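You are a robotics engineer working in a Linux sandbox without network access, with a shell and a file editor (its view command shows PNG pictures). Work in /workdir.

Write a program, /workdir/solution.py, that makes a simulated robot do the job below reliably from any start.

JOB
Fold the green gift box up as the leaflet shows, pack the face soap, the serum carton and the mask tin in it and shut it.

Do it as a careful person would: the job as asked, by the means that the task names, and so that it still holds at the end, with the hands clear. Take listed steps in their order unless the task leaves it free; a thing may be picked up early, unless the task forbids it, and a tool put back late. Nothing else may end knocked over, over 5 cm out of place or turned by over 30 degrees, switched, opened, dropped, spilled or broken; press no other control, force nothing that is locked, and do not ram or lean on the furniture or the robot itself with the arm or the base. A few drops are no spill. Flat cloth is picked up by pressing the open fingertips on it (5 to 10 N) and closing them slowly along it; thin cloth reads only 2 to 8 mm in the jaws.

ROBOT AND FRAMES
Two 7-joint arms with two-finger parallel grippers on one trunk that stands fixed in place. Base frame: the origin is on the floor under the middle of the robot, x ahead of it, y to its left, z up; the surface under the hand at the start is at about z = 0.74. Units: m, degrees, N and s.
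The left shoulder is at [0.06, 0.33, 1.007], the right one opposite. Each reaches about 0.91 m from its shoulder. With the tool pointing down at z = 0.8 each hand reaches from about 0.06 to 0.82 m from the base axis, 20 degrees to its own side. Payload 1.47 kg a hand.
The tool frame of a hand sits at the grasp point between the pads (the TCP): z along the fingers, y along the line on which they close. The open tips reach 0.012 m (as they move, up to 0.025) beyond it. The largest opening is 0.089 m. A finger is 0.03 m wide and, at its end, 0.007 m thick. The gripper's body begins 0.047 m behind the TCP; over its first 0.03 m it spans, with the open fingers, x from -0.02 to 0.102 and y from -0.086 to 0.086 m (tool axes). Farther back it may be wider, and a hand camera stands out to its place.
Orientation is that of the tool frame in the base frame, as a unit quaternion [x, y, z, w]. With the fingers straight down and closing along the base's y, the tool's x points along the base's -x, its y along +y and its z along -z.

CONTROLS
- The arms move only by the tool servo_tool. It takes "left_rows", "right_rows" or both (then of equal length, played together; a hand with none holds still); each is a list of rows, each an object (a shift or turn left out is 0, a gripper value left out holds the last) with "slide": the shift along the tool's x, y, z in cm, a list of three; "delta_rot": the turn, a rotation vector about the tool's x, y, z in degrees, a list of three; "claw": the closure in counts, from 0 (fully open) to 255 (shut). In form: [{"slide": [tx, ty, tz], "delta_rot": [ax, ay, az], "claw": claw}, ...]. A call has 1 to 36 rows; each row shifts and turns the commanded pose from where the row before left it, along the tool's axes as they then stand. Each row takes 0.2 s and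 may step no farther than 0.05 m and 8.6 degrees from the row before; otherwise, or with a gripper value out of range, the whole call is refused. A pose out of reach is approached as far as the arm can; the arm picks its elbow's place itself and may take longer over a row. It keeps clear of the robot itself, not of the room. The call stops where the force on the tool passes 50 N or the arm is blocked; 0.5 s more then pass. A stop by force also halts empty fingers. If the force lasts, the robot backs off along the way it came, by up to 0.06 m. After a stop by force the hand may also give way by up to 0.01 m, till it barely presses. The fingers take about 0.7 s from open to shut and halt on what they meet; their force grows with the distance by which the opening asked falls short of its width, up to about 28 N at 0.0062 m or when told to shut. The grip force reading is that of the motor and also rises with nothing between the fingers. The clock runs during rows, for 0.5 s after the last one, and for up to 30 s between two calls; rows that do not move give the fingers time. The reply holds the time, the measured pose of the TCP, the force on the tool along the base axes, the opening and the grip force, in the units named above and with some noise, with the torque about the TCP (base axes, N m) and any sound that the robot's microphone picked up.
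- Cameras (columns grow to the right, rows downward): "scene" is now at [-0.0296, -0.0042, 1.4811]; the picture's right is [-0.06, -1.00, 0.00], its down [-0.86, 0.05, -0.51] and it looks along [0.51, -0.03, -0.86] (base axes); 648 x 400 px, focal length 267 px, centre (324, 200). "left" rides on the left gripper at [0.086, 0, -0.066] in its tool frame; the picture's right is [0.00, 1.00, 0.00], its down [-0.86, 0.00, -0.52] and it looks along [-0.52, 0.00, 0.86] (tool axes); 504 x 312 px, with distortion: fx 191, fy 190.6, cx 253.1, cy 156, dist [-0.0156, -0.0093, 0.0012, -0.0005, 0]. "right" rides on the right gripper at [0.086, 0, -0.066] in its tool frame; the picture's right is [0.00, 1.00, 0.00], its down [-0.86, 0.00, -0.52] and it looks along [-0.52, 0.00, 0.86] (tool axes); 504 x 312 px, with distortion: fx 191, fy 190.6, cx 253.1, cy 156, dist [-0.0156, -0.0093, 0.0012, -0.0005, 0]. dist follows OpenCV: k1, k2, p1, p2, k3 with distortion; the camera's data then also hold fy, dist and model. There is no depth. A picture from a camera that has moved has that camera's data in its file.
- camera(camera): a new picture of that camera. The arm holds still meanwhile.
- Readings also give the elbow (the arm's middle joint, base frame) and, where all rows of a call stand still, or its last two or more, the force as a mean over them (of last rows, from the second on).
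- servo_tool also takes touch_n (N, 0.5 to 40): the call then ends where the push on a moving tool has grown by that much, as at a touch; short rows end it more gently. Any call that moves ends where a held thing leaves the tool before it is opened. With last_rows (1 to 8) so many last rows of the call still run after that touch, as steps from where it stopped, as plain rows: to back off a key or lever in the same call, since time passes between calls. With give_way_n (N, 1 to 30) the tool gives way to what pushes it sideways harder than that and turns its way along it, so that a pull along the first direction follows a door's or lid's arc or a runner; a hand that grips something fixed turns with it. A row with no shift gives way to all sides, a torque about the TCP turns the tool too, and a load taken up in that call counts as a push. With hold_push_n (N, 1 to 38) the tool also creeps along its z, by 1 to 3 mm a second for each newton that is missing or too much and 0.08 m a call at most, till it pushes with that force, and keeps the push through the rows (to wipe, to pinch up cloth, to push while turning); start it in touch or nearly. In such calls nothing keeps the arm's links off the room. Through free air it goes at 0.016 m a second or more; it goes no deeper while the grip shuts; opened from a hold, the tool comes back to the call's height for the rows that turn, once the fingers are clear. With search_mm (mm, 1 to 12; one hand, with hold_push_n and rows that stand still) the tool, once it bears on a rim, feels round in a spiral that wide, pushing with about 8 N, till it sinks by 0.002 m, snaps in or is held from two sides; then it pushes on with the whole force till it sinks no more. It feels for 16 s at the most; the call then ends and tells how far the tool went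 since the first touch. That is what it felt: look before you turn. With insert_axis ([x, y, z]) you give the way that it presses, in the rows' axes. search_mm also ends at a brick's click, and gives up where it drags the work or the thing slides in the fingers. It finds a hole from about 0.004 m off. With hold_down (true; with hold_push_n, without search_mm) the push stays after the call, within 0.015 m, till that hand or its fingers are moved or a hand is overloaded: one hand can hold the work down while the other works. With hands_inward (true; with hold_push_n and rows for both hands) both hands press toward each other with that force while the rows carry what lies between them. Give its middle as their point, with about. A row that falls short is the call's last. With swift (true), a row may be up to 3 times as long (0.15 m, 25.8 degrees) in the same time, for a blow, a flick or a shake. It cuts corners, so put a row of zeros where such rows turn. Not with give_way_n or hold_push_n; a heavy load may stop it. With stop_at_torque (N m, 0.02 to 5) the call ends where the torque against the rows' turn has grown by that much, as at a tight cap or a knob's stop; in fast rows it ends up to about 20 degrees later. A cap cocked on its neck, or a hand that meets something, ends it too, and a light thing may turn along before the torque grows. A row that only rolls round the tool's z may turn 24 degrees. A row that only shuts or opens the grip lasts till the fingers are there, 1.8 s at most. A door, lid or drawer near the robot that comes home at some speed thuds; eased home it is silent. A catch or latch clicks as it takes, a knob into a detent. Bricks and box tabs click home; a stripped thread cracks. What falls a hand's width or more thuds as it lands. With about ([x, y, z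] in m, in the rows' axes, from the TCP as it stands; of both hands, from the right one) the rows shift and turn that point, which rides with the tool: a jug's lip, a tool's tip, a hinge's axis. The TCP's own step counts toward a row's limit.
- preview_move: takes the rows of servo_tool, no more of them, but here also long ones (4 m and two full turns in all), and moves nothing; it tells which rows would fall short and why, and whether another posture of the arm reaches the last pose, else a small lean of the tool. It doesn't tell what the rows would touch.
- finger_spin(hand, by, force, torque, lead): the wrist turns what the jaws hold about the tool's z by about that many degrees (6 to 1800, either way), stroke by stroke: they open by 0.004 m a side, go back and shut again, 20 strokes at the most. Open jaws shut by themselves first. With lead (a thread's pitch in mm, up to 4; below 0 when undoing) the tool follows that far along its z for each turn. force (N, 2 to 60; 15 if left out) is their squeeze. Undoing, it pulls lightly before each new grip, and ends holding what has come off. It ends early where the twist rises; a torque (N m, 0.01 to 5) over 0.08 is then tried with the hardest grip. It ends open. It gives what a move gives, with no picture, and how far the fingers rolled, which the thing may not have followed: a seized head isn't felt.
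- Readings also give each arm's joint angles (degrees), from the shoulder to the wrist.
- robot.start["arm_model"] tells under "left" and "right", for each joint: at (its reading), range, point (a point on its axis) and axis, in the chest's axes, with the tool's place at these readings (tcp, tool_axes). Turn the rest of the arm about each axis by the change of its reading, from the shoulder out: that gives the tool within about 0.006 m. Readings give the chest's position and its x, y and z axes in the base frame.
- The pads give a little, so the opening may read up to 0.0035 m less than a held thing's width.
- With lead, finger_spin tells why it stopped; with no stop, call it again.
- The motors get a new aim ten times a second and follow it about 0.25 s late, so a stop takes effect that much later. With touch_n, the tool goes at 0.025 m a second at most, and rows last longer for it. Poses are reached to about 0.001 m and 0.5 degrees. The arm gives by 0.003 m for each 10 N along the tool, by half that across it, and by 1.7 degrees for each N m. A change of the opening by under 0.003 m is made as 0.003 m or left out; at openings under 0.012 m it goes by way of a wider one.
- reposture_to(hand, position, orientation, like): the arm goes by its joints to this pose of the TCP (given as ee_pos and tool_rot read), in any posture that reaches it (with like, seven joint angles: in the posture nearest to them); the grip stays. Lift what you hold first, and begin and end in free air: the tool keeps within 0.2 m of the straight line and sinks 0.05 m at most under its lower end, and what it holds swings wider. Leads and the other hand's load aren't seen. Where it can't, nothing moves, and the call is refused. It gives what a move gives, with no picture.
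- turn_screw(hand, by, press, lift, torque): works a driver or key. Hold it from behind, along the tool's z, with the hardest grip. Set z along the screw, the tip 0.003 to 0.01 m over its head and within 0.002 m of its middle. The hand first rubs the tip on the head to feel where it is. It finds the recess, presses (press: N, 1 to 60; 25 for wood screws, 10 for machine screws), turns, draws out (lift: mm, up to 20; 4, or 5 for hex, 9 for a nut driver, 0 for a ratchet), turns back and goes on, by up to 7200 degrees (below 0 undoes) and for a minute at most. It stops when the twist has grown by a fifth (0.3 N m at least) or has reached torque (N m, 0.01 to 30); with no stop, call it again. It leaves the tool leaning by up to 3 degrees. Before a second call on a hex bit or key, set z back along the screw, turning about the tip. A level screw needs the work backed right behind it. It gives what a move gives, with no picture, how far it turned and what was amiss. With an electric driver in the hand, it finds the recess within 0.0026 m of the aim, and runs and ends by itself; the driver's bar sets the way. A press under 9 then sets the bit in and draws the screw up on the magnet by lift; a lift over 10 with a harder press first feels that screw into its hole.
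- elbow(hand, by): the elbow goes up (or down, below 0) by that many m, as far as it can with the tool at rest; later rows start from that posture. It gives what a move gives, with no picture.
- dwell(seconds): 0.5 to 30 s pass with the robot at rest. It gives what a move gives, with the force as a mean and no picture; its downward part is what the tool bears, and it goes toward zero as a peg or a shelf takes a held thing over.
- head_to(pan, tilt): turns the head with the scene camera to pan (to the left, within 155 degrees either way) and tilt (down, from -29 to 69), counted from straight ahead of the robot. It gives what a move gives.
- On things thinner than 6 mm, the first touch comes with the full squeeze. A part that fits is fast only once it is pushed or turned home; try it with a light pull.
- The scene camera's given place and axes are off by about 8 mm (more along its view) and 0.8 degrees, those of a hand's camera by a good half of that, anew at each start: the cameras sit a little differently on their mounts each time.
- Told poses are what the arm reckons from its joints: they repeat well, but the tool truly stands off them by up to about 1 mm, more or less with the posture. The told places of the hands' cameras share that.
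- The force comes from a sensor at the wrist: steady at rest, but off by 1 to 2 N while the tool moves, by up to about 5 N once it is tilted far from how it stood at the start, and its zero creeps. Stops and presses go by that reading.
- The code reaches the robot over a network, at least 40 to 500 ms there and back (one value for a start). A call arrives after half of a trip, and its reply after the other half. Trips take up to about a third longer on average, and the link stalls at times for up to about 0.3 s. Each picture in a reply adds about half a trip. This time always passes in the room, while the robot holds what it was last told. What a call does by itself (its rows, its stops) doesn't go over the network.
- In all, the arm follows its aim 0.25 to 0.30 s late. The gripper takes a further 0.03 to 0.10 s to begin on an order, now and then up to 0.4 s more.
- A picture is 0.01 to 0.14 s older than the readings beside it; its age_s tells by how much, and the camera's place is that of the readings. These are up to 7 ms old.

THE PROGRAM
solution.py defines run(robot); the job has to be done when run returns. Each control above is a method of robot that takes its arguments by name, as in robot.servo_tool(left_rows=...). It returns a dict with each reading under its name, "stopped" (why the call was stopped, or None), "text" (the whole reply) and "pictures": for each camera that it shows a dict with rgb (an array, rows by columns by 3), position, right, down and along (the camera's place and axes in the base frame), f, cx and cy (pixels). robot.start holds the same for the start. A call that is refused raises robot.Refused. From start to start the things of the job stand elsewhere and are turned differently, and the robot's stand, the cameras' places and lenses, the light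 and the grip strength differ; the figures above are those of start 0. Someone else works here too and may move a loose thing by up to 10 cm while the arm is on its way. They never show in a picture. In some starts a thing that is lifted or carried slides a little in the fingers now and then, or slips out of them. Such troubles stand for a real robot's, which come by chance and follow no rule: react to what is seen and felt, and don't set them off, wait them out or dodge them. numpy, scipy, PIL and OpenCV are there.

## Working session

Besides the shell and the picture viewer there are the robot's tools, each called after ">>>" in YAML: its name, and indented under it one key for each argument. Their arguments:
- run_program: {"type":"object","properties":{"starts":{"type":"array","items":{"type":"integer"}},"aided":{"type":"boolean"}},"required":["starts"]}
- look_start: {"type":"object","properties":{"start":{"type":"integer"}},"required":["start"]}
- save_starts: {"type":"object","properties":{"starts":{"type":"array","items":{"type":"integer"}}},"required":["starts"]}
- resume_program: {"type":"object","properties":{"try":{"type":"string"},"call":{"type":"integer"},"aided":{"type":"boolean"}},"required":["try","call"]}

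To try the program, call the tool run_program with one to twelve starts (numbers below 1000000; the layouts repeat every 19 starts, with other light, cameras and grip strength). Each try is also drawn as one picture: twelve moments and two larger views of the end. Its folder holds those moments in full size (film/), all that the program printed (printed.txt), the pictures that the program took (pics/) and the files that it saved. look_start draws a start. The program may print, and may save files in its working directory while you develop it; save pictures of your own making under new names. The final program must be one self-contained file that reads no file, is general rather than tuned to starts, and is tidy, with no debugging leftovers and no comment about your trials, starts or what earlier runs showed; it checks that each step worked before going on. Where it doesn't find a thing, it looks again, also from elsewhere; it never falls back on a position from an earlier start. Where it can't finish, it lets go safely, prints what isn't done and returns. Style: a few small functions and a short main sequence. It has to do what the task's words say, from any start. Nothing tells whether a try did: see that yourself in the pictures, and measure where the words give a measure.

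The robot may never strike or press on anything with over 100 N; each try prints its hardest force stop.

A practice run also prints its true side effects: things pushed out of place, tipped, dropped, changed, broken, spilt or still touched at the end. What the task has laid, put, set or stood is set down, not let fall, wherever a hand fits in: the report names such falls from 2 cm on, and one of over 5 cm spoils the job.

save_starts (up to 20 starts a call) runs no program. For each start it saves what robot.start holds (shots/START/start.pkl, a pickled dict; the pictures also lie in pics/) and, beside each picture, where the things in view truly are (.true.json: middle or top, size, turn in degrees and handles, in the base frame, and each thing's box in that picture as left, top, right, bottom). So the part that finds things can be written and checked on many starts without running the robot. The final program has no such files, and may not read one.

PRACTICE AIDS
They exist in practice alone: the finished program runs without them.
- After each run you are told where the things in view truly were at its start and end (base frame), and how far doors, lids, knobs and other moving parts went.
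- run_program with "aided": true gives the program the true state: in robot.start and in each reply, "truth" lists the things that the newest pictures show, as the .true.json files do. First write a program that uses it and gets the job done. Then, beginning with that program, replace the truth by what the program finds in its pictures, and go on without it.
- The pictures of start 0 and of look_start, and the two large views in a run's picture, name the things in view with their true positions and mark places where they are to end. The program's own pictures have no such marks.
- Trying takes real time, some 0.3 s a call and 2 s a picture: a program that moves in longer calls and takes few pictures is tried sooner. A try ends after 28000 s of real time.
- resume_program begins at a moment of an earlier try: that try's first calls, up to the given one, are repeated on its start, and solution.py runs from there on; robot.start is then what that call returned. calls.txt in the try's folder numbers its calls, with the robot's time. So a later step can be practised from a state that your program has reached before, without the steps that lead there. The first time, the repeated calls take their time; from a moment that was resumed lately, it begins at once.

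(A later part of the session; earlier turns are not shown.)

>>> run_program:
  starts: [0]
  aided: true

```text
start 0: the program ran to its end; ended at 16 s after 18 calls; force stops 0; side effects: none; picture: runs/002_start0/film.png
truly, at the start (base frame, m): green gift box middle [0.404, 0.169, 0.741], turned 0.0 degrees; face soap middle [0.313, -0.203, 0.754], turned -78.0 degrees; green gift box inside top [0.404, 0.171, 0.743], turned 0.0 degrees; serum carton middle [0.398, -0.194, 0.755], turned -89.0 degrees; mask tin middle [0.482, -0.184, 0.754], turned -84.0 degrees; gift box leaflet middle [0.73, 0.128, 0.873], turned -95.0 degrees; green gift box right side middle [0.526, 0.168, 0.741], turned to 0.0 degrees (shut 90.0, open 0.0); green gift box right back ear middle [0.527, 0.28, 0.741], turned to 0.0 degrees (shut 90.0, open 0.0); green gift box right front ear middle [0.525, 0.056, 0.741], turned to -0.0 degrees (shut 90.0, open 0.0); green gift box back wall middle [0.405, 0.281, 0.741], turned to -0.0 degrees (shut 90.0, open 0.0); white goods tray middle [0.398, -0.194, 0.745], turned -84.0 degrees; green gift box right lid wing middle [0.518, 0.391, 0.741], turned to 0.0 degrees (shut 90.0, open 0.0); green gift box front wall middle [0.403, 0.057, 0.741], turned to -0.0 degrees (shut 90.0, open 0.0); green gift box lid middle [0.406, 0.388, 0.741], turned to 0.0 degrees (shut 90.0, open 0.0); green gift box wall top middle [0.403, 0.028, 0.741], turned to -0.0 degrees (shut 90.0, open 0.0); towel middle [0.622, -0.438, 0.761], its own corners [[0.533, -0.406, 0.743], [0.656, -0.481, 0.743], [0.767, -0.458, 0.743], [0.54, -0.37, 0.743]], 26% lying open
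truly, at the end (base frame, m): green gift box middle [0.404, 0.169, 0.741], turned 0.0 degrees; face soap middle [0.313, -0.203, 0.754], turned -78.0 degrees; green gift box inside top [0.404, 0.171, 0.743], turned 0.0 degrees; serum carton middle [0.398, -0.194, 0.755], turned -89.0 degrees; mask tin middle [0.482, -0.184, 0.754], turned -84.0 degrees; green gift box left side middle [0.282, 0.17, 0.741], turned to 0.0 degrees (shut 90.0, open 0.0); green gift box left back ear middle [0.283, 0.282, 0.741], turned to 0.0 degrees (shut 90.0, open 0.0); green gift box back wall middle [0.405, 0.281, 0.741], turned to -0.0 degrees (shut 90.0, open 0.0); green gift box left front ear middle [0.281, 0.057, 0.741], turned to -0.0 degrees (shut 90.0, open 0.0); white goods tray middle [0.398, -0.194, 0.745], turned -84.0 degrees; green gift box front wall middle [0.403, 0.057, 0.741], turned to -0.0 degrees (shut 90.0, open 0.0); green gift box wall top middle [0.403, 0.028, 0.741], turned to -0.0 degrees (shut 90.0, open 0.0); green gift box left lid wing middle [0.294, 0.392, 0.741], turned to 0.0 degrees (shut 90.0, open 0.0); green gift box right side middle [0.526, 0.168, 0.741], turned to 0.0 degrees (shut 90.0, open 0.0); green gift box lid middle [0.406, 0.388, 0.741], turned to 0.0 degrees (shut 90.0, open 0.0); green gift box right back ear middle [0.527, 0.28, 0.741], turned to 0.0 degrees (shut 90.0, open 0.0)
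truly, parts that move: green gift box right side turns from 90 (shut) to 0 (open) degrees: 0 at the start, 0 to 0 on the way, 0 at the end; green gift box right back ear turns from 90 (shut) to 0 (open) degrees: 0 at the start, 0 to 0 on the way, 0 at the end; green gift box right front ear turns from 90 (shut) to 0 (open) degrees: -0 at the start, -0 to -0 on the way, -0 at the end; green gift box back wall turns from 90 (shut) to 0 (open) degrees: -0 at the start, -0 to -0 on the way, -0 at the end; green gift box right lid wing turns from 90 (shut) to 0 (open) degrees: 0 at the start, 0 to 0 on the way, 0 at the end; green gift box front wall turns from 90 (shut) to 0 (open) degrees: -0 at the start, -0 to -0 on the way, -0 at the end; green gift box lid turns from 90 (shut) to 0 (open) degrees: 0 at the start, 0 to 0 on the way, 0 at the end; green gift box wall top turns from 90 (shut) to 0 (open) degrees: -0 at the start, -0 to -0 on the way, -0 at the end
ize': [0.16, 0.28, 0.011], 'yaw': -84.0, 'tilt': 0, 'foot_top_z': [0.74, 0.751]}, {'name': 'green gift box right lid wing', 'centre': [0.518, 0.391, 0.741], 'handles': [[0.533, 0.402, 0.741]], 'moves': 'turns', 'axis': [-0.01, -1.0, 0.0], 'pivot': [0.498, 0.388, 0.741], 'now': 0.0, 'shut_open': [90.0, 0.0]}, {'name': 'green gift box front wall', 'centre': [0.403, 0.057, 0.741], 'moves': 'turns', 'axis': [-1.0, 0.01, 0.0], 'pivot': [0.404, 0.082, 0.741], 'now': -0.0, 'shut_open': [90.0, 0.0]}, {'name': 'green gift box lid', 'centre': [0.406, 0.388, 0.741], 'moves': 'turns', 'axis': [1.0, -0.01, 0.0], 'pivot': [0.405, 0.307, 0.741], 'now': 0.0, 'shut_open': [90.0, 0.0]}, {'name': 'green gift box wall top', 'centre': [0.403, 0.028, 0.741], 'moves': 'turns', 'axis': [-1.0, 0.01, 0.0], 'pivot': [0.403, 0.031, 0.741],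 'now': -0.0, 'shut_open': [90.0, 0.0]}, {'name': 'towel', 'centre': [0.622, -0.438, 0.761], 'corners': [[0.513, -0.483, 0.753], [0.761, -0.475, 0.761], [0.738, -0.407, 0.762], [0.533, -0.355, 0.747]], 'top_z': 0.81, 'own_corners': [[0.533, -0.406, 0.743], [0.656, -0.481, 0.743], [0.767, -0.458, 0.743], [0.54, -0.37, 0.743]], 'lies_open': 0.26}]
left err [-0.1  0.4  0. ] 0.2 F [-0.2, 0.4, 0.1] t 1.7 None
time: 1.7
left_ee_pos: [0.5199, 0.1404, 0.95]
left_tool_rot: [0.0, 0.954, 0.0, 0.299]
left_ft_force: [-0.2, 0.4, 0.1]
left_ft_torque: [-0.05, -0.02, -0.03]
left_width: 0.0887
left_grasp_force: 0.0
left_joint angles: [96.5, -23.2, -68.0, 137.4, -69.5, 37.3, -102.8]
left_elbow: [0.119, 0.4209, 1.2839]
right_ee_pos: [0.4631, -0.2688, 1.0311]
right_tool_rot: [0.0, 1.0, 0.0, 0.001]
right_ft_force: [0.0, -0.1, 0.0]
right_ft_torque: [0.03, 0.01, 0.0]
right_width: 0.0887
right_grasp_force: 0.1
right_joint angles: [91.5, -42.0, -62.0, 118.2, -36.3, 85.7, -139.8]
right_elbow: [0.1109, -0.5058, 1.241]
left joints allow a turn about the tool's z of: [70.0, -290.0]
chest position: [0.0, 0.0, 1.007]
chest axes: [[1.0, 0.0, 0.0], [0.0, 1.0, 0.0], [0.0, 0.0, 1.0]]
head pan, tilt: [-3.3, 59.6]
left err [ 0.9 -1.2 -0.3] 0.3 F [0.3, -0.3, -0.3] t 3.5 None
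left err [-0.8  0.7  0.1] 0.2 F [-0.3, 0.1, 0.1] t 5.1 None
left err [ 1.3 -0.3 -0.2] 0.3 F [0.0, 0.0, -0.3] t 6.7 None
left err [-0.4 -0.6  0.1] 0.2 F [-0.5, 0.0, 0.3] t 8.1 None
left err [-0.6  0.   0.1] 0.3 F [-0.5, 0.2, 0.0] t 9.8 None
left err [0.8 0.3 0. ] 0.3 F [-0.3, 0.1, 0.0] t 11.2 None
left err [-0.3  0.1 -0.3] 0.6 F [0.2, 0.1, 0.1] t 13.4 None
left err [ 1.  -0.7  1.9] 0.5 F [0.0, -0.3, -0.2] t 15.1 None
```

```bash
cd /workdir; ls runs/002_start0 runs/002_start0/pics runs/002_start0/film; cat runs/002_start0/calls.txt | head -20; cat > dev/mont.py <<'EOF'
import sys
from PIL import Image
# usage: mont.py out cols scale [rot] files...
out,cols,scale,rot=sys.argv[1],int(sys.argv[2]),float(sys.argv[3]),int(sys.argv[4])
ims=[Image.open(f).convert('RGB') for f in sys.argv[5:]]
ims=[i.rotate(rot,expand=True).resize((int((i.width if rot%180==0 else i.height)*scale),int((i.height if rot%180==0 else i.width)*scale)),Image.LANCZOS) for i in ims]
w=max(i.width for i in ims);h=max(i.height for i in ims)
M=Image.new('RGB',(w*cols,h*((len(ims)+cols-1)//cols)))
for k,i in enumerate(ims): M.paste(i,(w*(k%cols),h*(k//cols)))
M.save(out)
EOF
python3 dev/mont.py tmp/a.png 2 1.8 180 $(ls runs/002_start0/pics/*left.png | sed -n 2,7p)
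```

```text
runs/002_start0:
calls.txt
film
film.png
pics
printed.txt
solution.py

runs/002_start0/film:
00_0s.png
01_0s.png
02_5s.png
03_5s.png
04_5s.png
05_11s.png
06_11s.png
07_16s.png
08_16s.png
09_16s.png
10_16s.png
11_16s.png

runs/002_start0/pics:
000_left.json
000_left.png
000_right.json
000_right.png
000_scene.json
000_scene.png
002_left.json
002_left.png
004_left.json
004_left.png
007_left.json
007_left.png
009_left.json
009_left.png
011_left.json
011_left.png
013_left.json
013_left.png
016_left.json
016_left.png
019_left.json
019_left.png
020_scene.json
020_scene.png
1 1.7 s servo_tool
2 1.9 s camera
3 3.5 s servo_tool
4 3.7 s camera
5 5.1 s servo_tool
6 5.2 s camera
7 6.7 s servo_tool
8 6.8 s camera
9 8.1 s servo_tool
10 8.3 s camera
11 9.8 s servo_tool
12 10.0 s camera
13 11.2 s servo_tool
14 11.4 s camera
15 13.4 s servo_tool
16 15.1 s servo_tool
17 15.3 s camera
18 15.6 s camera
```

View /workdir/tmp/a.png

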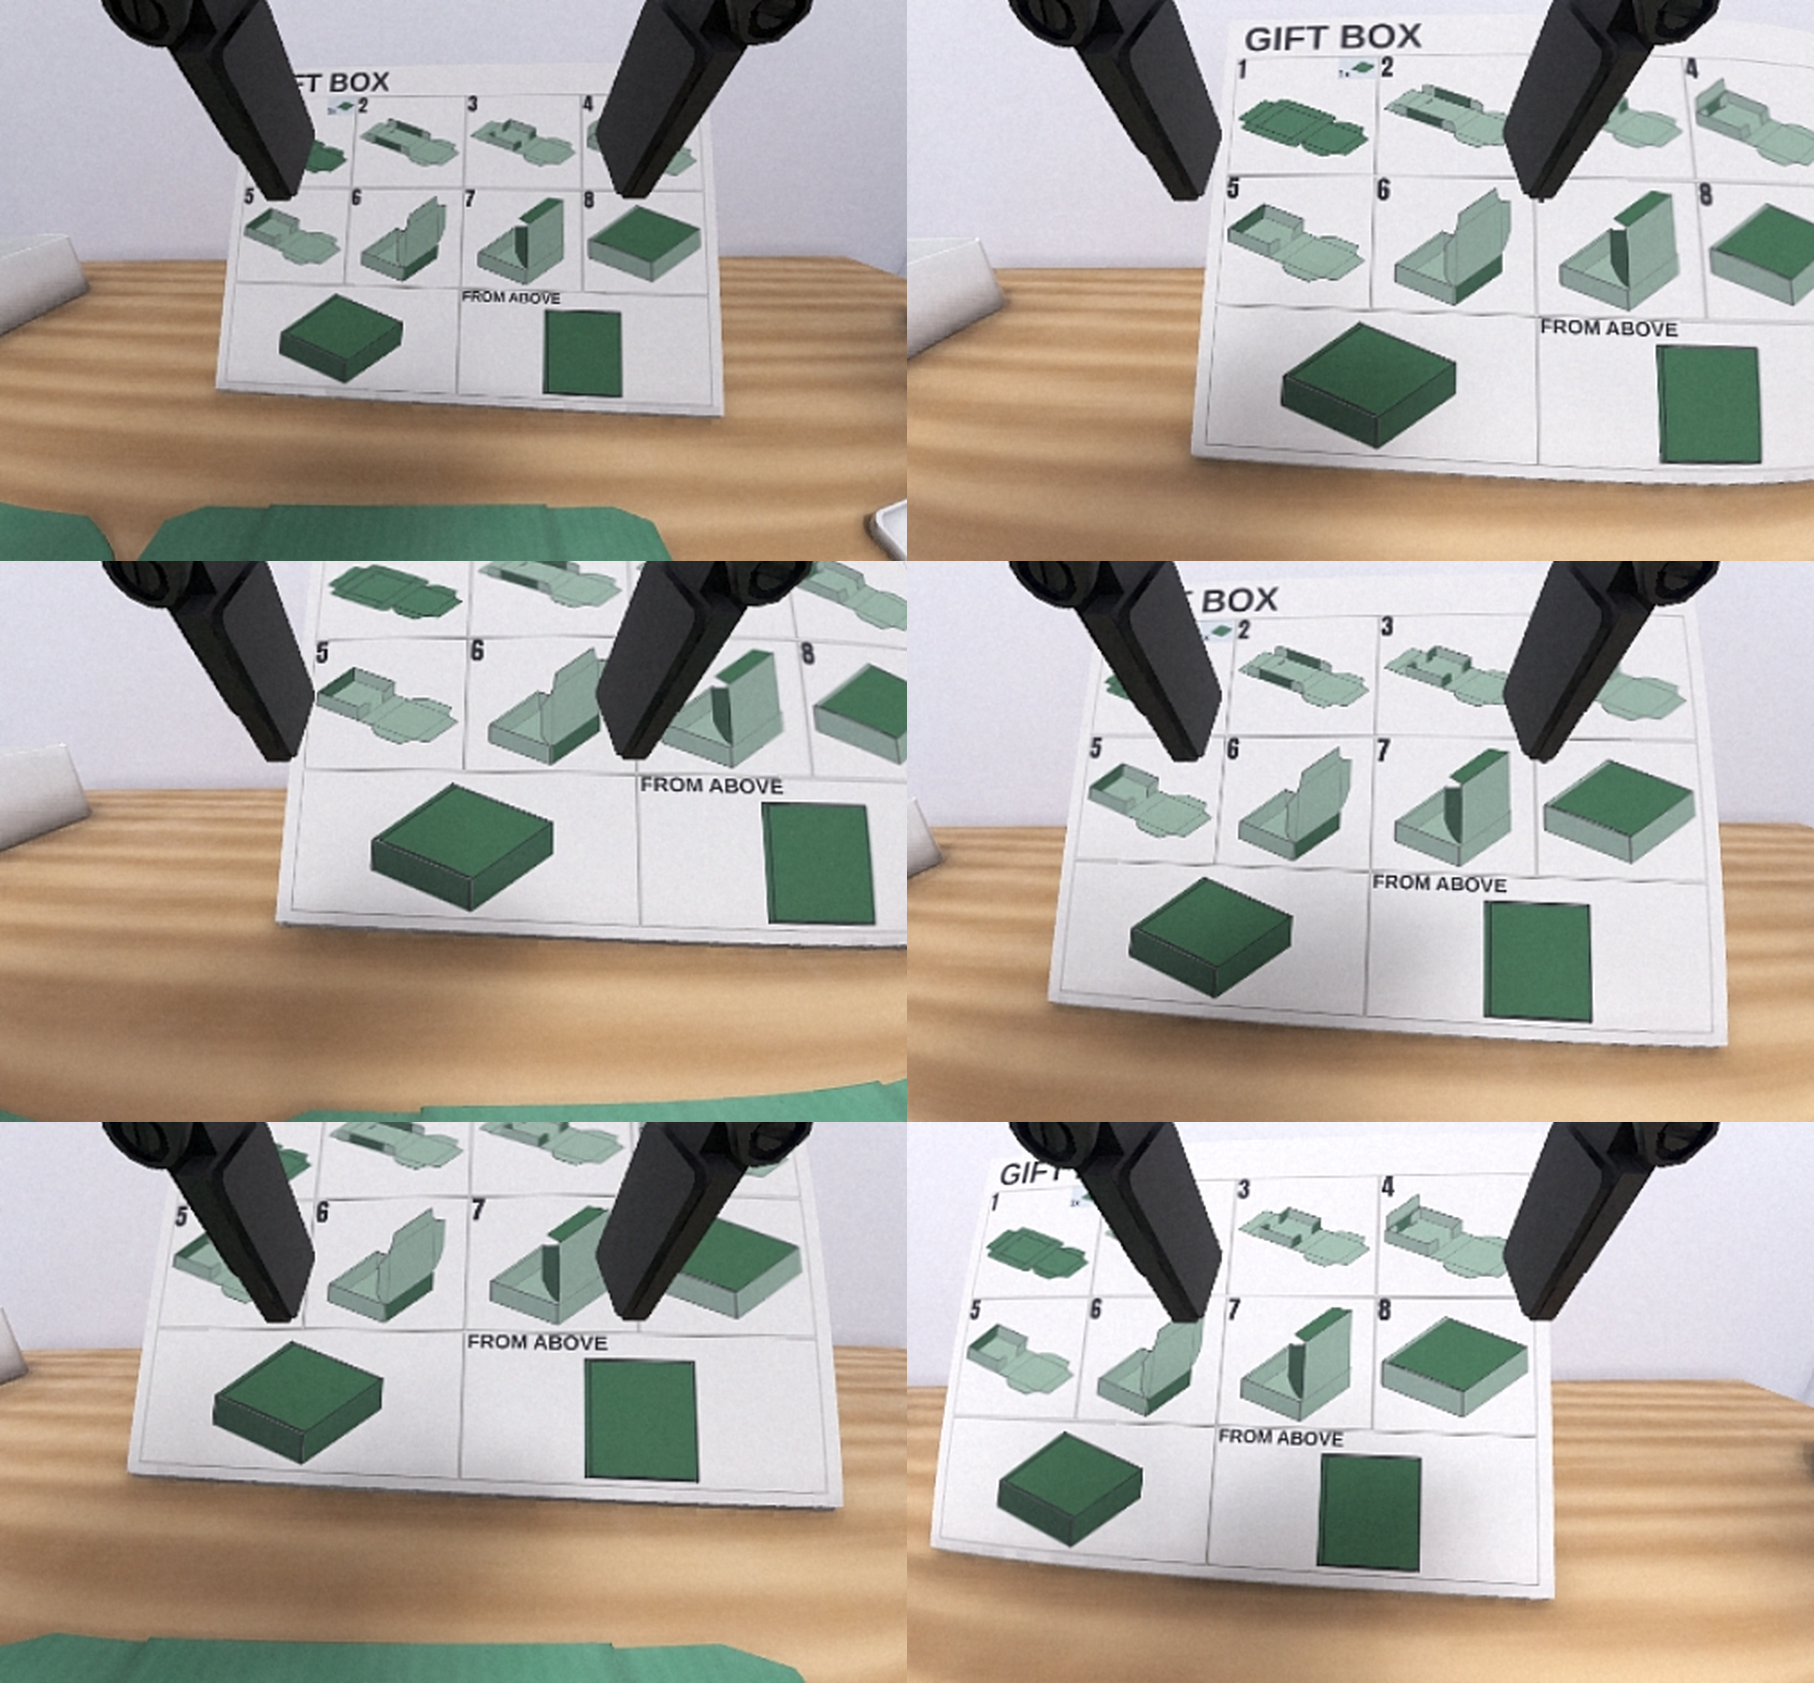

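```bash
cd /workdir; python3 -c "
from PIL import Image
P='runs/002_start0/pics/'
a=Image.open(P+'004_left.png').rotate(180).crop((170,20,350,180)).resize((900,800),Image.BICUBIC)
b=Image.open(P+'016_left.png').rotate(180).crop((165,20,345,180)).resize((900,800),Image.BICUBIC)
M=Image.new('RGB',(1800,800));M.paste(a,(0,0));M.paste(b,(900,0));M.save('tmp/a.png')
Image.open(P+'019_left.png').rotate(180).resize((1512,936),Image.BICUBIC).save('tmp/b.png')
"
```

```text
(no output)
```

View /workdir/tmp/a.png

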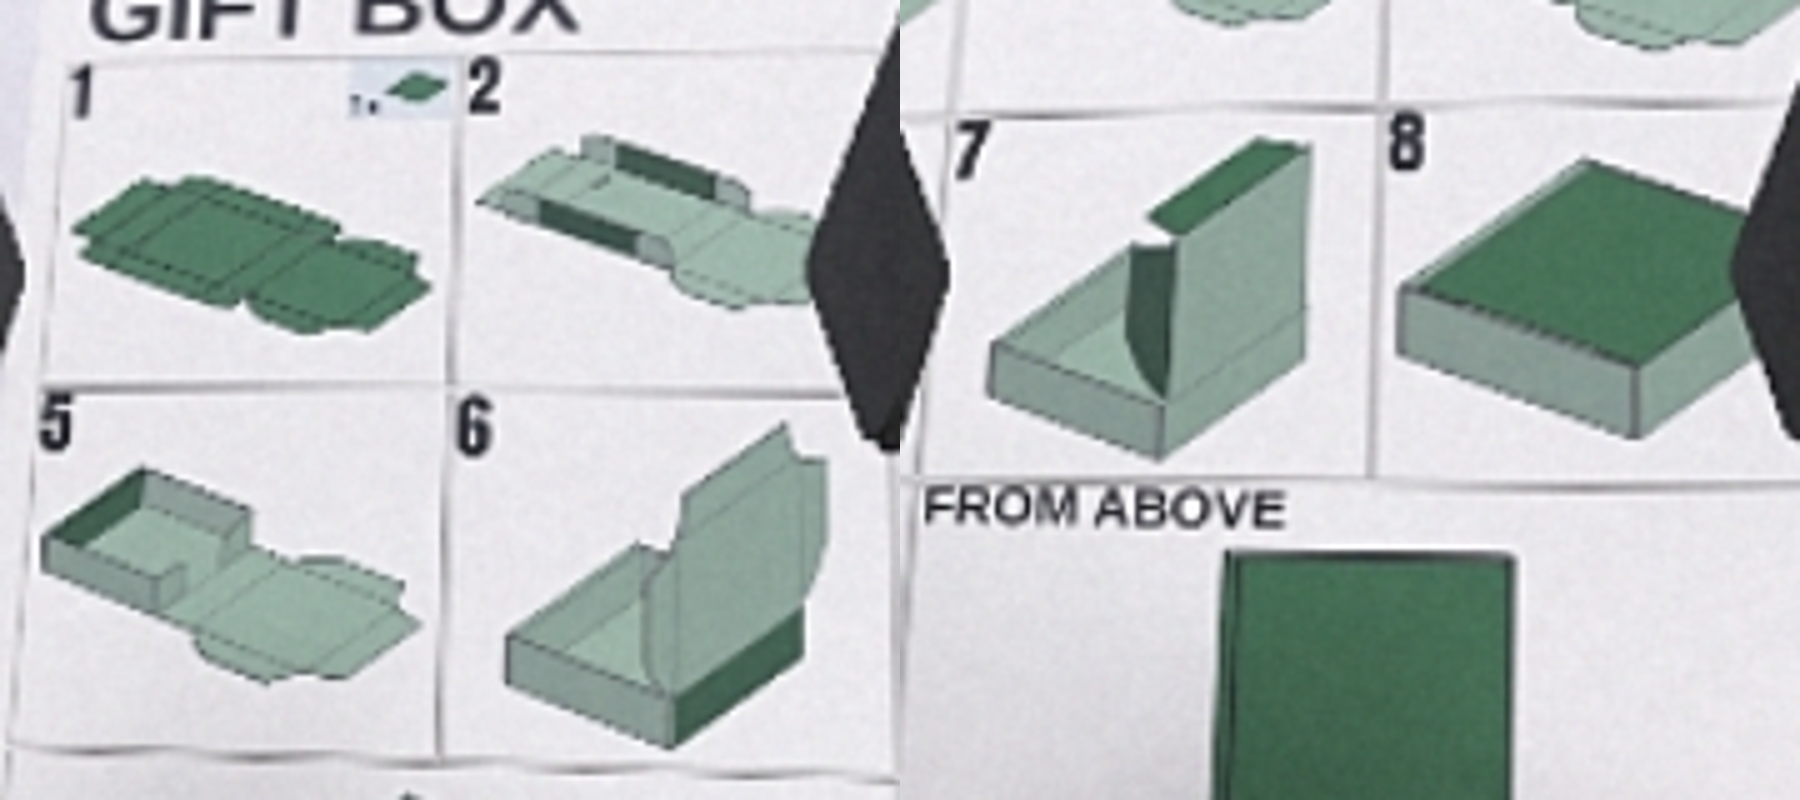

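View /workdir/tmp/b.png

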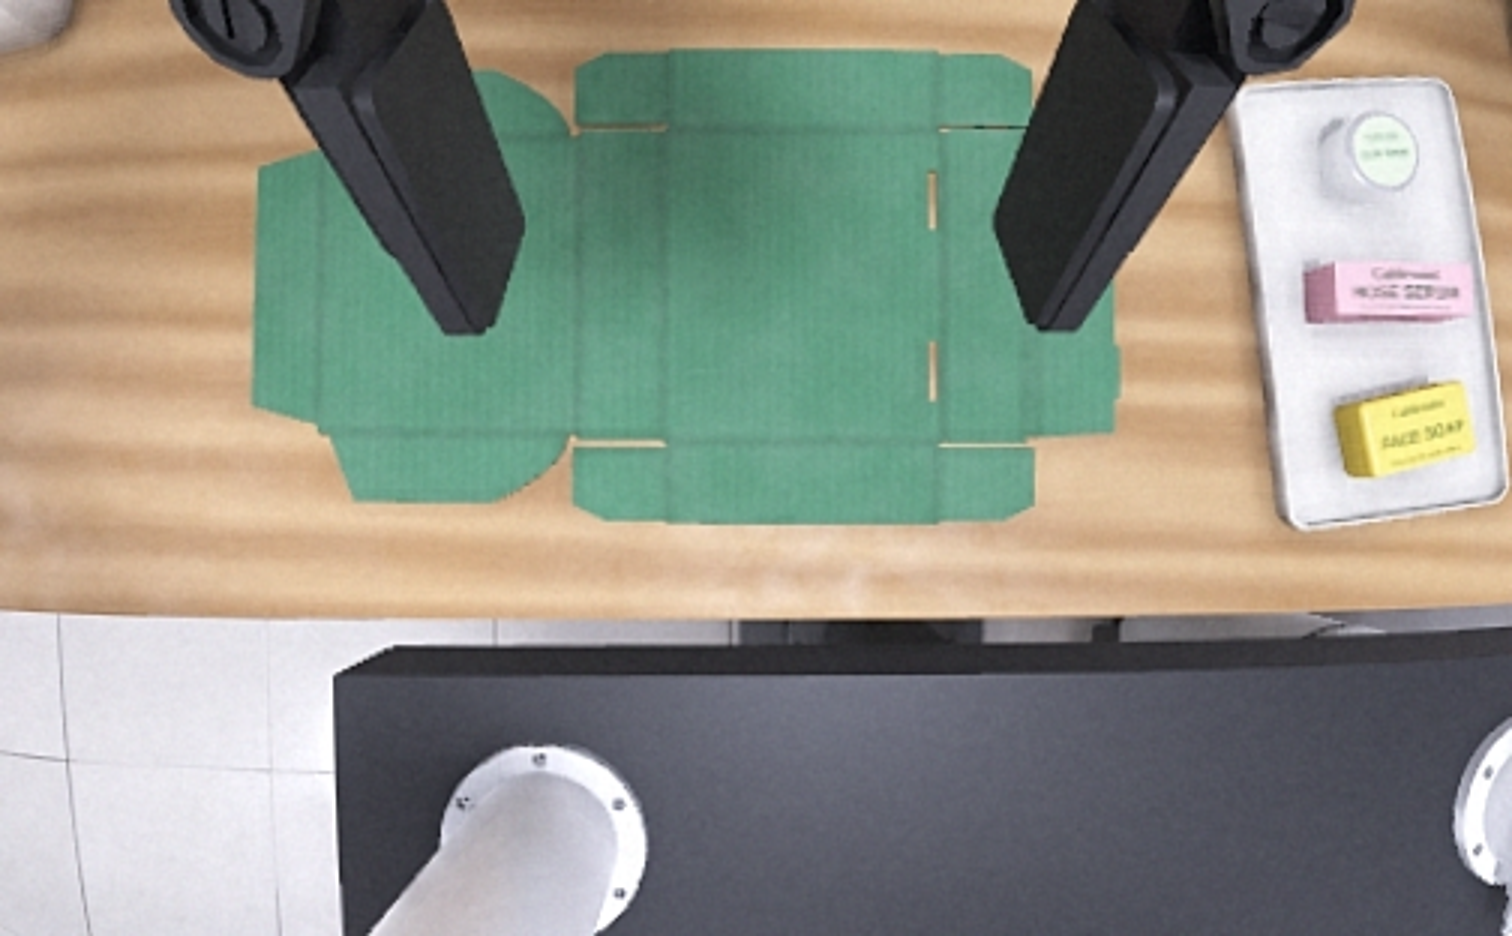

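View /workdir/runs/002_start0/film.png

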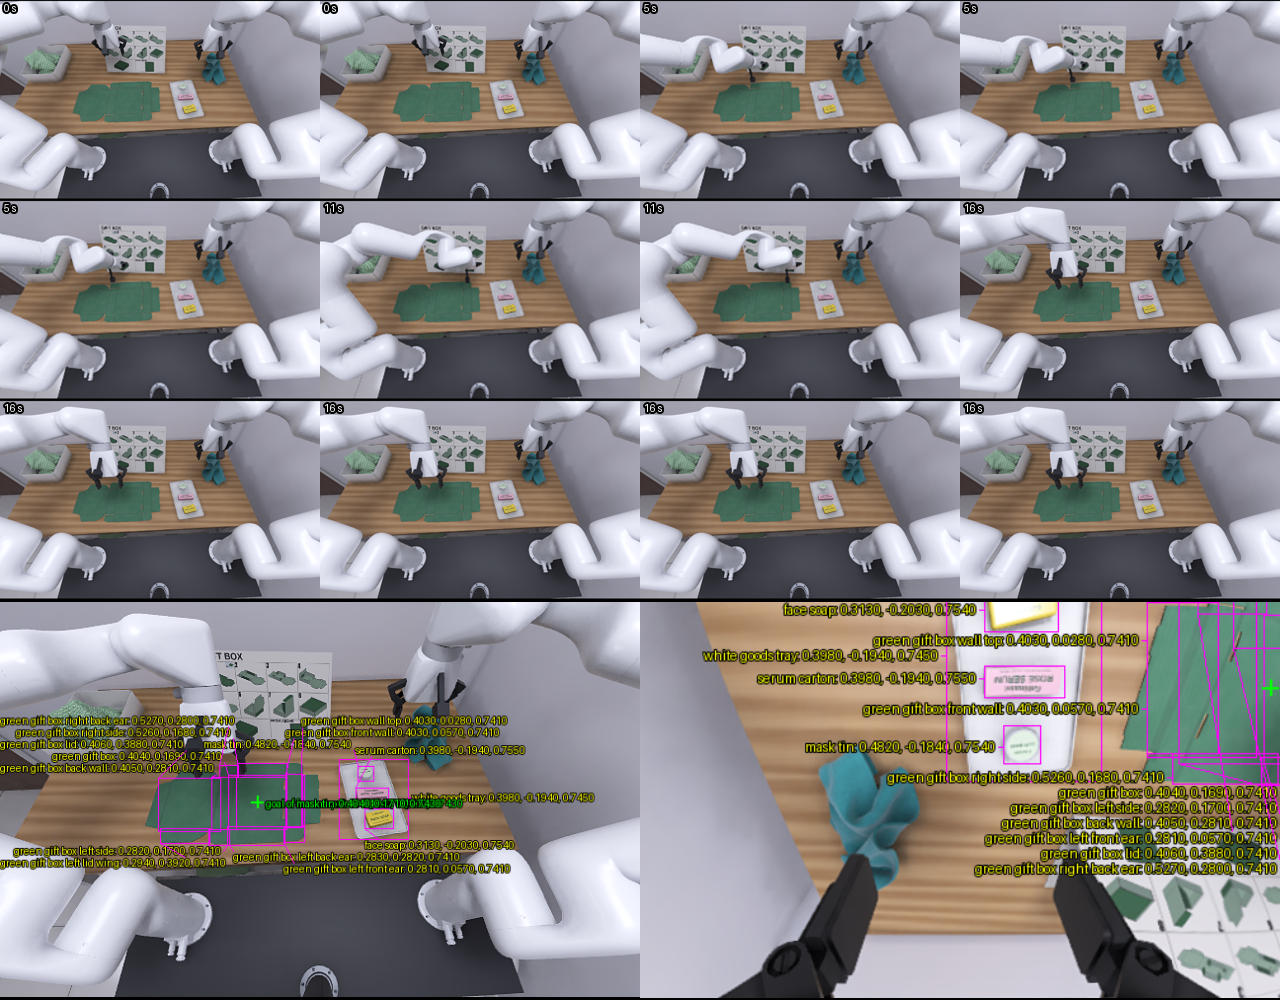

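```bash
cd /workdir; cat > dev/geo.py <<'EOF'
import json,numpy as np
from scipy.optimize import least_squares
data=[]
for i in range(19):
    T={}
    for c in ['scene','left','right']:
        for t in json.load(open(f'shots/{i}/pics/000_{c}.true.json'))['things']:
            if t['name'].startswith('green'): T[t['name'][15:]]=t
    data.append(T)
keys=sorted({(n,k) for T in data for n in T for k in ('centre','pivot','handles','top') if k in T[n]}-{('','centre')})
def val(t,k): return np.array(t[k]).reshape(-1)[:2]
def res(x):
    r=[]
    for i,T in enumerate(data):
        c=x[3*i:3*i+2];a=x[3*i+2];R=np.array([[np.cos(a),-np.sin(a)],[np.sin(a),np.cos(a)]])
        r+=list(c-val(T[''],'centre'))
        r.append((a-np.radians(T['']['yaw']))*0.05)
        for j,(n,k) in enumerate(keys):
            if n in T: r+=list(c+R@x[57+2*j:59+2*j]-val(T[n],k))
    return np.array(r)
x0=np.concatenate([[*val(T[''],'centre'),np.radians(T['']['yaw'])] for T in data]+[np.zeros(2*len(keys))])
s=least_squares(res,x0)
for j,k in enumerate(keys): print(k,np.round(s.x[57+2*j:59+2*j]*1000,1))
print(np.std(s.fun))
np.save('dev/boxposes.npy',s.x[:57].reshape(19,3)); print(np.round(s.x[:57].reshape(19,3)*[1000,1000,57.2958],1)[:3])
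for T in data:
    if 'inner wall' in T: print(T['inner wall']);break
print({n:{t[n]['centre'][2] for t in data if n in t} for n in ['','lid','inner wall']})
EOF
python3 dev/geo.py
```

```text
('back wall', 'centre') [-1.000e-01  1.123e+02]
('back wall', 'pivot') [-0.  86.6]
('front wall', 'centre') [ 1.000e-01 -1.122e+02]
('front wall', 'pivot') [  0.1 -86.7]
('inner wall', 'centre') [   0.  -169.5]
('inner wall', 'handles') [   0.  -186.6]
('inner wall', 'pivot') [   0.  -144.4]
('inside', 'top') [-0.1  1.7]
('left back ear', 'centre') [-122.   111.7]
('left back ear', 'handles') [-111.9  133.6]
('left back ear', 'pivot') [-122.7   83.2]
('left front ear', 'centre') [-121.9 -112.6]
('left front ear', 'handles') [-111.9 -135.4]
('left front ear', 'pivot') [-122.7  -83.2]
('left lid wing', 'centre') [-111.9  222.6]
('left lid wing', 'handles') [-127.   234.4]
('left lid wing', 'pivot') [-92.1 219.4]
('left side', 'centre') [-122.2    0. ]
('left side', 'pivot') [-96.5   0.1]
('lid', 'centre') [  0.  219.1]
('lid', 'pivot') [-1.000e-01  1.376e+02]
('right back ear', 'centre') [122.  111.7]
('right back ear', 'handles') [117.7 133.7]
('right back ear', 'pivot') [122.9  83.2]
('right front ear', 'centre') [ 122.2 -112.5]
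('right front ear', 'handles') [ 117.9 -135. ]
('right front ear', 'pivot') [122.7 -83.1]
('right lid wing', 'centre') [111.8 223. ]
('right lid wing', 'handles') [127.  234.1]
('right lid wing', 'pivot') [ 92.1 219.6]
('right side', 'centre') [1.222e+02 1.000e-01]
('right side', 'pivot') [96.6 -0.1]
('wall top', 'centre') [-1.000e-01 -1.411e+02]
('wall top', 'pivot') [-1.000e-01 -1.375e+02]
0.00026967230473716133
[[ 4.041e+02  1.690e+02 -5.000e-01]
 [ 4.620e+02  2.577e+02  1.320e+01]
 [ 5.653e+02  2.123e+02  6.400e+00]]
{'name': 'green gift box inner wall', 'centre': [0.501, 0.093, 0.741], 'handles': [[0.505, 0.076, 0.741]], 'moves': 'turns', 'axis': [-0.97, -0.23, 0.0], 'pivot': [0.495, 0.117, 0.741], 'now': -0.0, 'shut_open': [90.0, 0.0], 'box': [345, 71, 380, 167]}
{'': {0.741}, 'lid': {0.741}, 'inner wall': {0.741}}
```

```bash
cd /workdir/dev; cat > lib0.py <<'EOF'
import numpy as np, json
from scipy.spatial.transform import Rotation as Rot
from PIL import Image

DOWN = np.array([[-1.,0,0],[0,1,0],[0,0,-1]])
def rot(axis, deg):
    a = np.array(axis, float); return Rot.from_rotvec(a/np.linalg.norm(a)*np.radians(deg)).as_matrix()
X,Y,Z = np.eye(3)
LOG=open('log.txt','w')
def log(*a):
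    print(*a,file=LOG); LOG.flush()

class Bot:
    def __init__(s, robot):
        s.r = robot; s.last = robot.start; s.n = 0
        s.cmd = {h: s.pose(h) for h in ('left','right')}
        s.T = {}
    def pose(s, h):
        return np.array(s.last[h+'_ee_pos']), Rot.from_quat(s.last[h+'_tool_rot']).as_matrix()
    def rows(s, h, way, step=0.04, ang=8.0, claw=None):
        p, R = s.cmd[h]; rows = []
        for q, Q in way:
            q = np.array(q, float)
            rv = Rot.from_matrix(R.T@Q).as_rotvec()
            n = max(1, int(np.ceil(max(np.linalg.norm(q-p)/step, np.degrees(np.linalg.norm(rv))/ang))))
            d = (q-p)/n
            for i in range(n):
                row = {'slide': list(map(float, R.T@d*100)), 'delta_rot': list(map(float, np.degrees(rv)/n))}
                if claw is not None: row['claw'] = claw
                rows.append(row)
                R = R@Rot.from_rotvec(rv/n).as_matrix()
            p = q
        s.cmd[h] = (p, R)
        return rows
    def go(s, h, way, step=0.04, ang=8.0, claw=None, sync=False, **kw):
        if sync: s.cmd[h] = s.pose(h)
        rows = s.rows(h, way, step, ang, claw)
        for i in range(0, len(rows), 36):
            s.last = s.r.servo_tool(**{h+'_rows': rows[i:i+36]}, **kw); s.n+=1
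            if s.last['stopped']:
                log('STOP', s.last['stopped']); s.cmd[h]=s.pose(h); break
        p, R = s.pose(h)
        log(s.n, h, 'p', np.round(p*1000,1), 'err', np.round((p-way[-1][0])*1000,1), round(np.degrees(Rot.from_matrix(R.T@way[-1][1]).magnitude()),1), 'F', s.last[h+'_ft_force'], 'w', s.last[h+'_width'], 't', s.last['time'])
        extra=[l for l in s.last['text'].split('\n') if not l.startswith(('time','left','right','chest','head'))]
        if extra: log('   ',extra)
        return s.last
    def cam(s, c):
        r = s.r.camera(camera=c); s.n+=1
        for t in r.get('truth',[]): s.T[t['name']]=t
        return r['pictures'][c]
EOF
cat > e2.py <<'EOF'
def run(robot):
    b = Bot(robot)
    b.go('left', [((0.33,0.35,1.0),DOWN)])
    # touches on the table at several openings
    for claw in (0,128,200,235,255):
        b.go('right', [((0.58,-0.02,0.79),DOWN)], claw=claw)
        b.go('right', [((0.58,-0.02,0.775),DOWN)]*4)
        r=b.go('right', [((0.58,-0.02,0.74),DOWN)], step=0.002, touch_n=3)
        if claw==0: log(r['text'])
        b.go('right', [b.cmd['right']]*3)
    b.go('right', [((0.45,-0.02,0.95),DOWN)])
    # view of the right gripper from the left camera
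    R=rot(X,-60)@rot(Z,90)@DOWN
    b.go('left', [((0.45,0.25,0.95),rot(Z,-90)@DOWN),((0.45,0.17,0.98),rot(X,-55)@rot(Z,-90)@DOWN)])
    b.cam('left')
    b.go('right', [((0.45,-0.02,0.95),rot(Z,90)@DOWN)])
    b.cam('left')
    b.go('right', [((0.45,-0.02,0.95),rot(Z,90)@DOWN)]*5,claw=0)
    b.cam('left')
    b.go('right', [((0.45,-0.02,0.95),DOWN)])
    b.cam('left')
    b.go('right', [((0.4,-0.25,1.0),DOWN)])
    R=rot(Y,31)@DOWN
    for x,y in ((0.40,0.0),(0.40,0.2),(0.40,0.42),(0.3,0.42),(0.3,0.22),(0.3,0.03)):
        b.go('left', [((x,y,0.85),R)]); b.go('left', [((x,y,0.85),R)])
        b.cam('left')
EOF
cat lib0.py e2.py > ../solution.py
```

```text
(no output)
```

>>> run_program:
  starts: [0]

```text
start 0: the program ran to its end; ended at 80 s after 49 calls; force stops 1, the hardest at 70 N; side effects: none; picture: runs/003_start0/film.png
truly, at the start (base frame, m): green gift box middle [0.404, 0.169, 0.741], turned 0.0 degrees; face soap middle [0.313, -0.203, 0.754], turned -78.0 degrees; green gift box inside top [0.404, 0.171, 0.743], turned 0.0 degrees; serum carton middle [0.398, -0.194, 0.755], turned -89.0 degrees; mask tin middle [0.482, -0.184, 0.754], turned -84.0 degrees; gift box leaflet middle [0.73, 0.128, 0.873], turned -95.0 degrees; green gift box right side middle [0.526, 0.168, 0.741], turned to 0.0 degrees (shut 90.0, open 0.0); green gift box right back ear middle [0.527, 0.28, 0.741], turned to 0.0 degrees (shut 90.0, open 0.0); green gift box right front ear middle [0.525, 0.056, 0.741], turned to -0.0 degrees (shut 90.0, open 0.0); green gift box back wall middle [0.405, 0.281, 0.741], turned to -0.0 degrees (shut 90.0, open 0.0); white goods tray middle [0.398, -0.194, 0.745], turned -84.0 degrees; green gift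 box right lid wing middle [0.518, 0.391, 0.741], turned to 0.0 degrees (shut 90.0, open 0.0); green gift box front wall middle [0.403, 0.057, 0.741], turned to -0.0 degrees (shut 90.0, open 0.0); green gift box lid middle [0.406, 0.388, 0.741], turned to 0.0 degrees (shut 90.0, open 0.0); green gift box wall top middle [0.403, 0.028, 0.741], turned to -0.0 degrees (shut 90.0, open 0.0); towel middle [0.622, -0.438, 0.761], its own corners [[0.533, -0.406, 0.743], [0.656, -0.481, 0.743], [0.767, -0.458, 0.743], [0.54, -0.37, 0.743]], 26% lying open
truly, at the end (base frame, m): green gift box middle [0.407, 0.172, 0.741], turned -1.0 degrees; face soap middle [0.313, -0.203, 0.754], turned -78.0 degrees; green gift box inside top [0.407, 0.174, 0.743], turned -1.0 degrees; serum carton middle [0.398, -0.194, 0.755], turned -89.0 degrees; mask tin middle [0.482, -0.184, 0.754], turned -84.0 degrees; green gift box left front ear middle [0.283, 0.061, 0.742], turned to 0.0 degrees (shut 90.0, open 0.0); green gift box wall top middle [0.405, 0.031, 0.742], turned to 0.0 degrees (shut 90.0, open 0.0); green gift box inner wall middle [0.405, 0.002, 0.742], turned to 0.0 degrees (shut 90.0, open 0.0); green gift box front wall middle [0.405, 0.06, 0.742], turned to 0.2 degrees (shut 90.0, open 0.0); green gift box left side middle [0.285, 0.174, 0.742], turned to 0.2 degrees (shut 90.0, open 0.0); green gift box right front ear middle [0.527, 0.058, 0.742], turned to -0.0 degrees (shut 90.0, open 0.0); white goods tray middle [0.398, -0.194, 0.745], turned -84.0 degrees; green gift box left back ear middle [0.286, 0.285, 0.742], turned to 0.2 degrees (shut 90.0, open 0.0); green gift box right side middle [0.529, 0.17, 0.742], turned to 0.3 degrees (shut 90.0, open 0.0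); green gift box back wall middle [0.408, 0.284, 0.741], turned to 0.0 degrees (shut 90.0, open 0.0); green gift box right back ear middle [0.53, 0.282, 0.742], turned to 0.2 degrees (shut 90.0, open 0.0)
truly, parts that move: green gift box right side turns from 90 (shut) to 0 (open) degrees: 0 at the start, 0 to 0.3 on the way, 0.3 at the end; green gift box right back ear turns from 90 (shut) to 0 (open) degrees: 0 at the start, 0 to 0.2 on the way, 0.2 at the end; green gift box right front ear turns from 90 (shut) to 0 (open) degrees: -0 at the start, -0 to -0 on the way, -0 at the end; green gift box back wall turns from 90 (shut) to 0 (open) degrees: -0 at the start, -0 to -0 on the way, 0 at the end; green gift box right lid wing turns from 90 (shut) to 0 (open) degrees: 0 at the start, 0 to 0 on the way, 0 at the end; green gift box front wall turns from 90 (shut) to 0 (open) degrees: -0 at the start, -0 to 0.2 on the way, 0.2 at the end; green gift box lid turns from 90 (shut) to 0 (open) degrees: 0 at the start, 0 to 0 on the way, -0 at the end; green gift box wall top turns from 90 (shut) to 0 (open) degrees: -0 at the start, -0 to -0 on the way, 0 at the end
```

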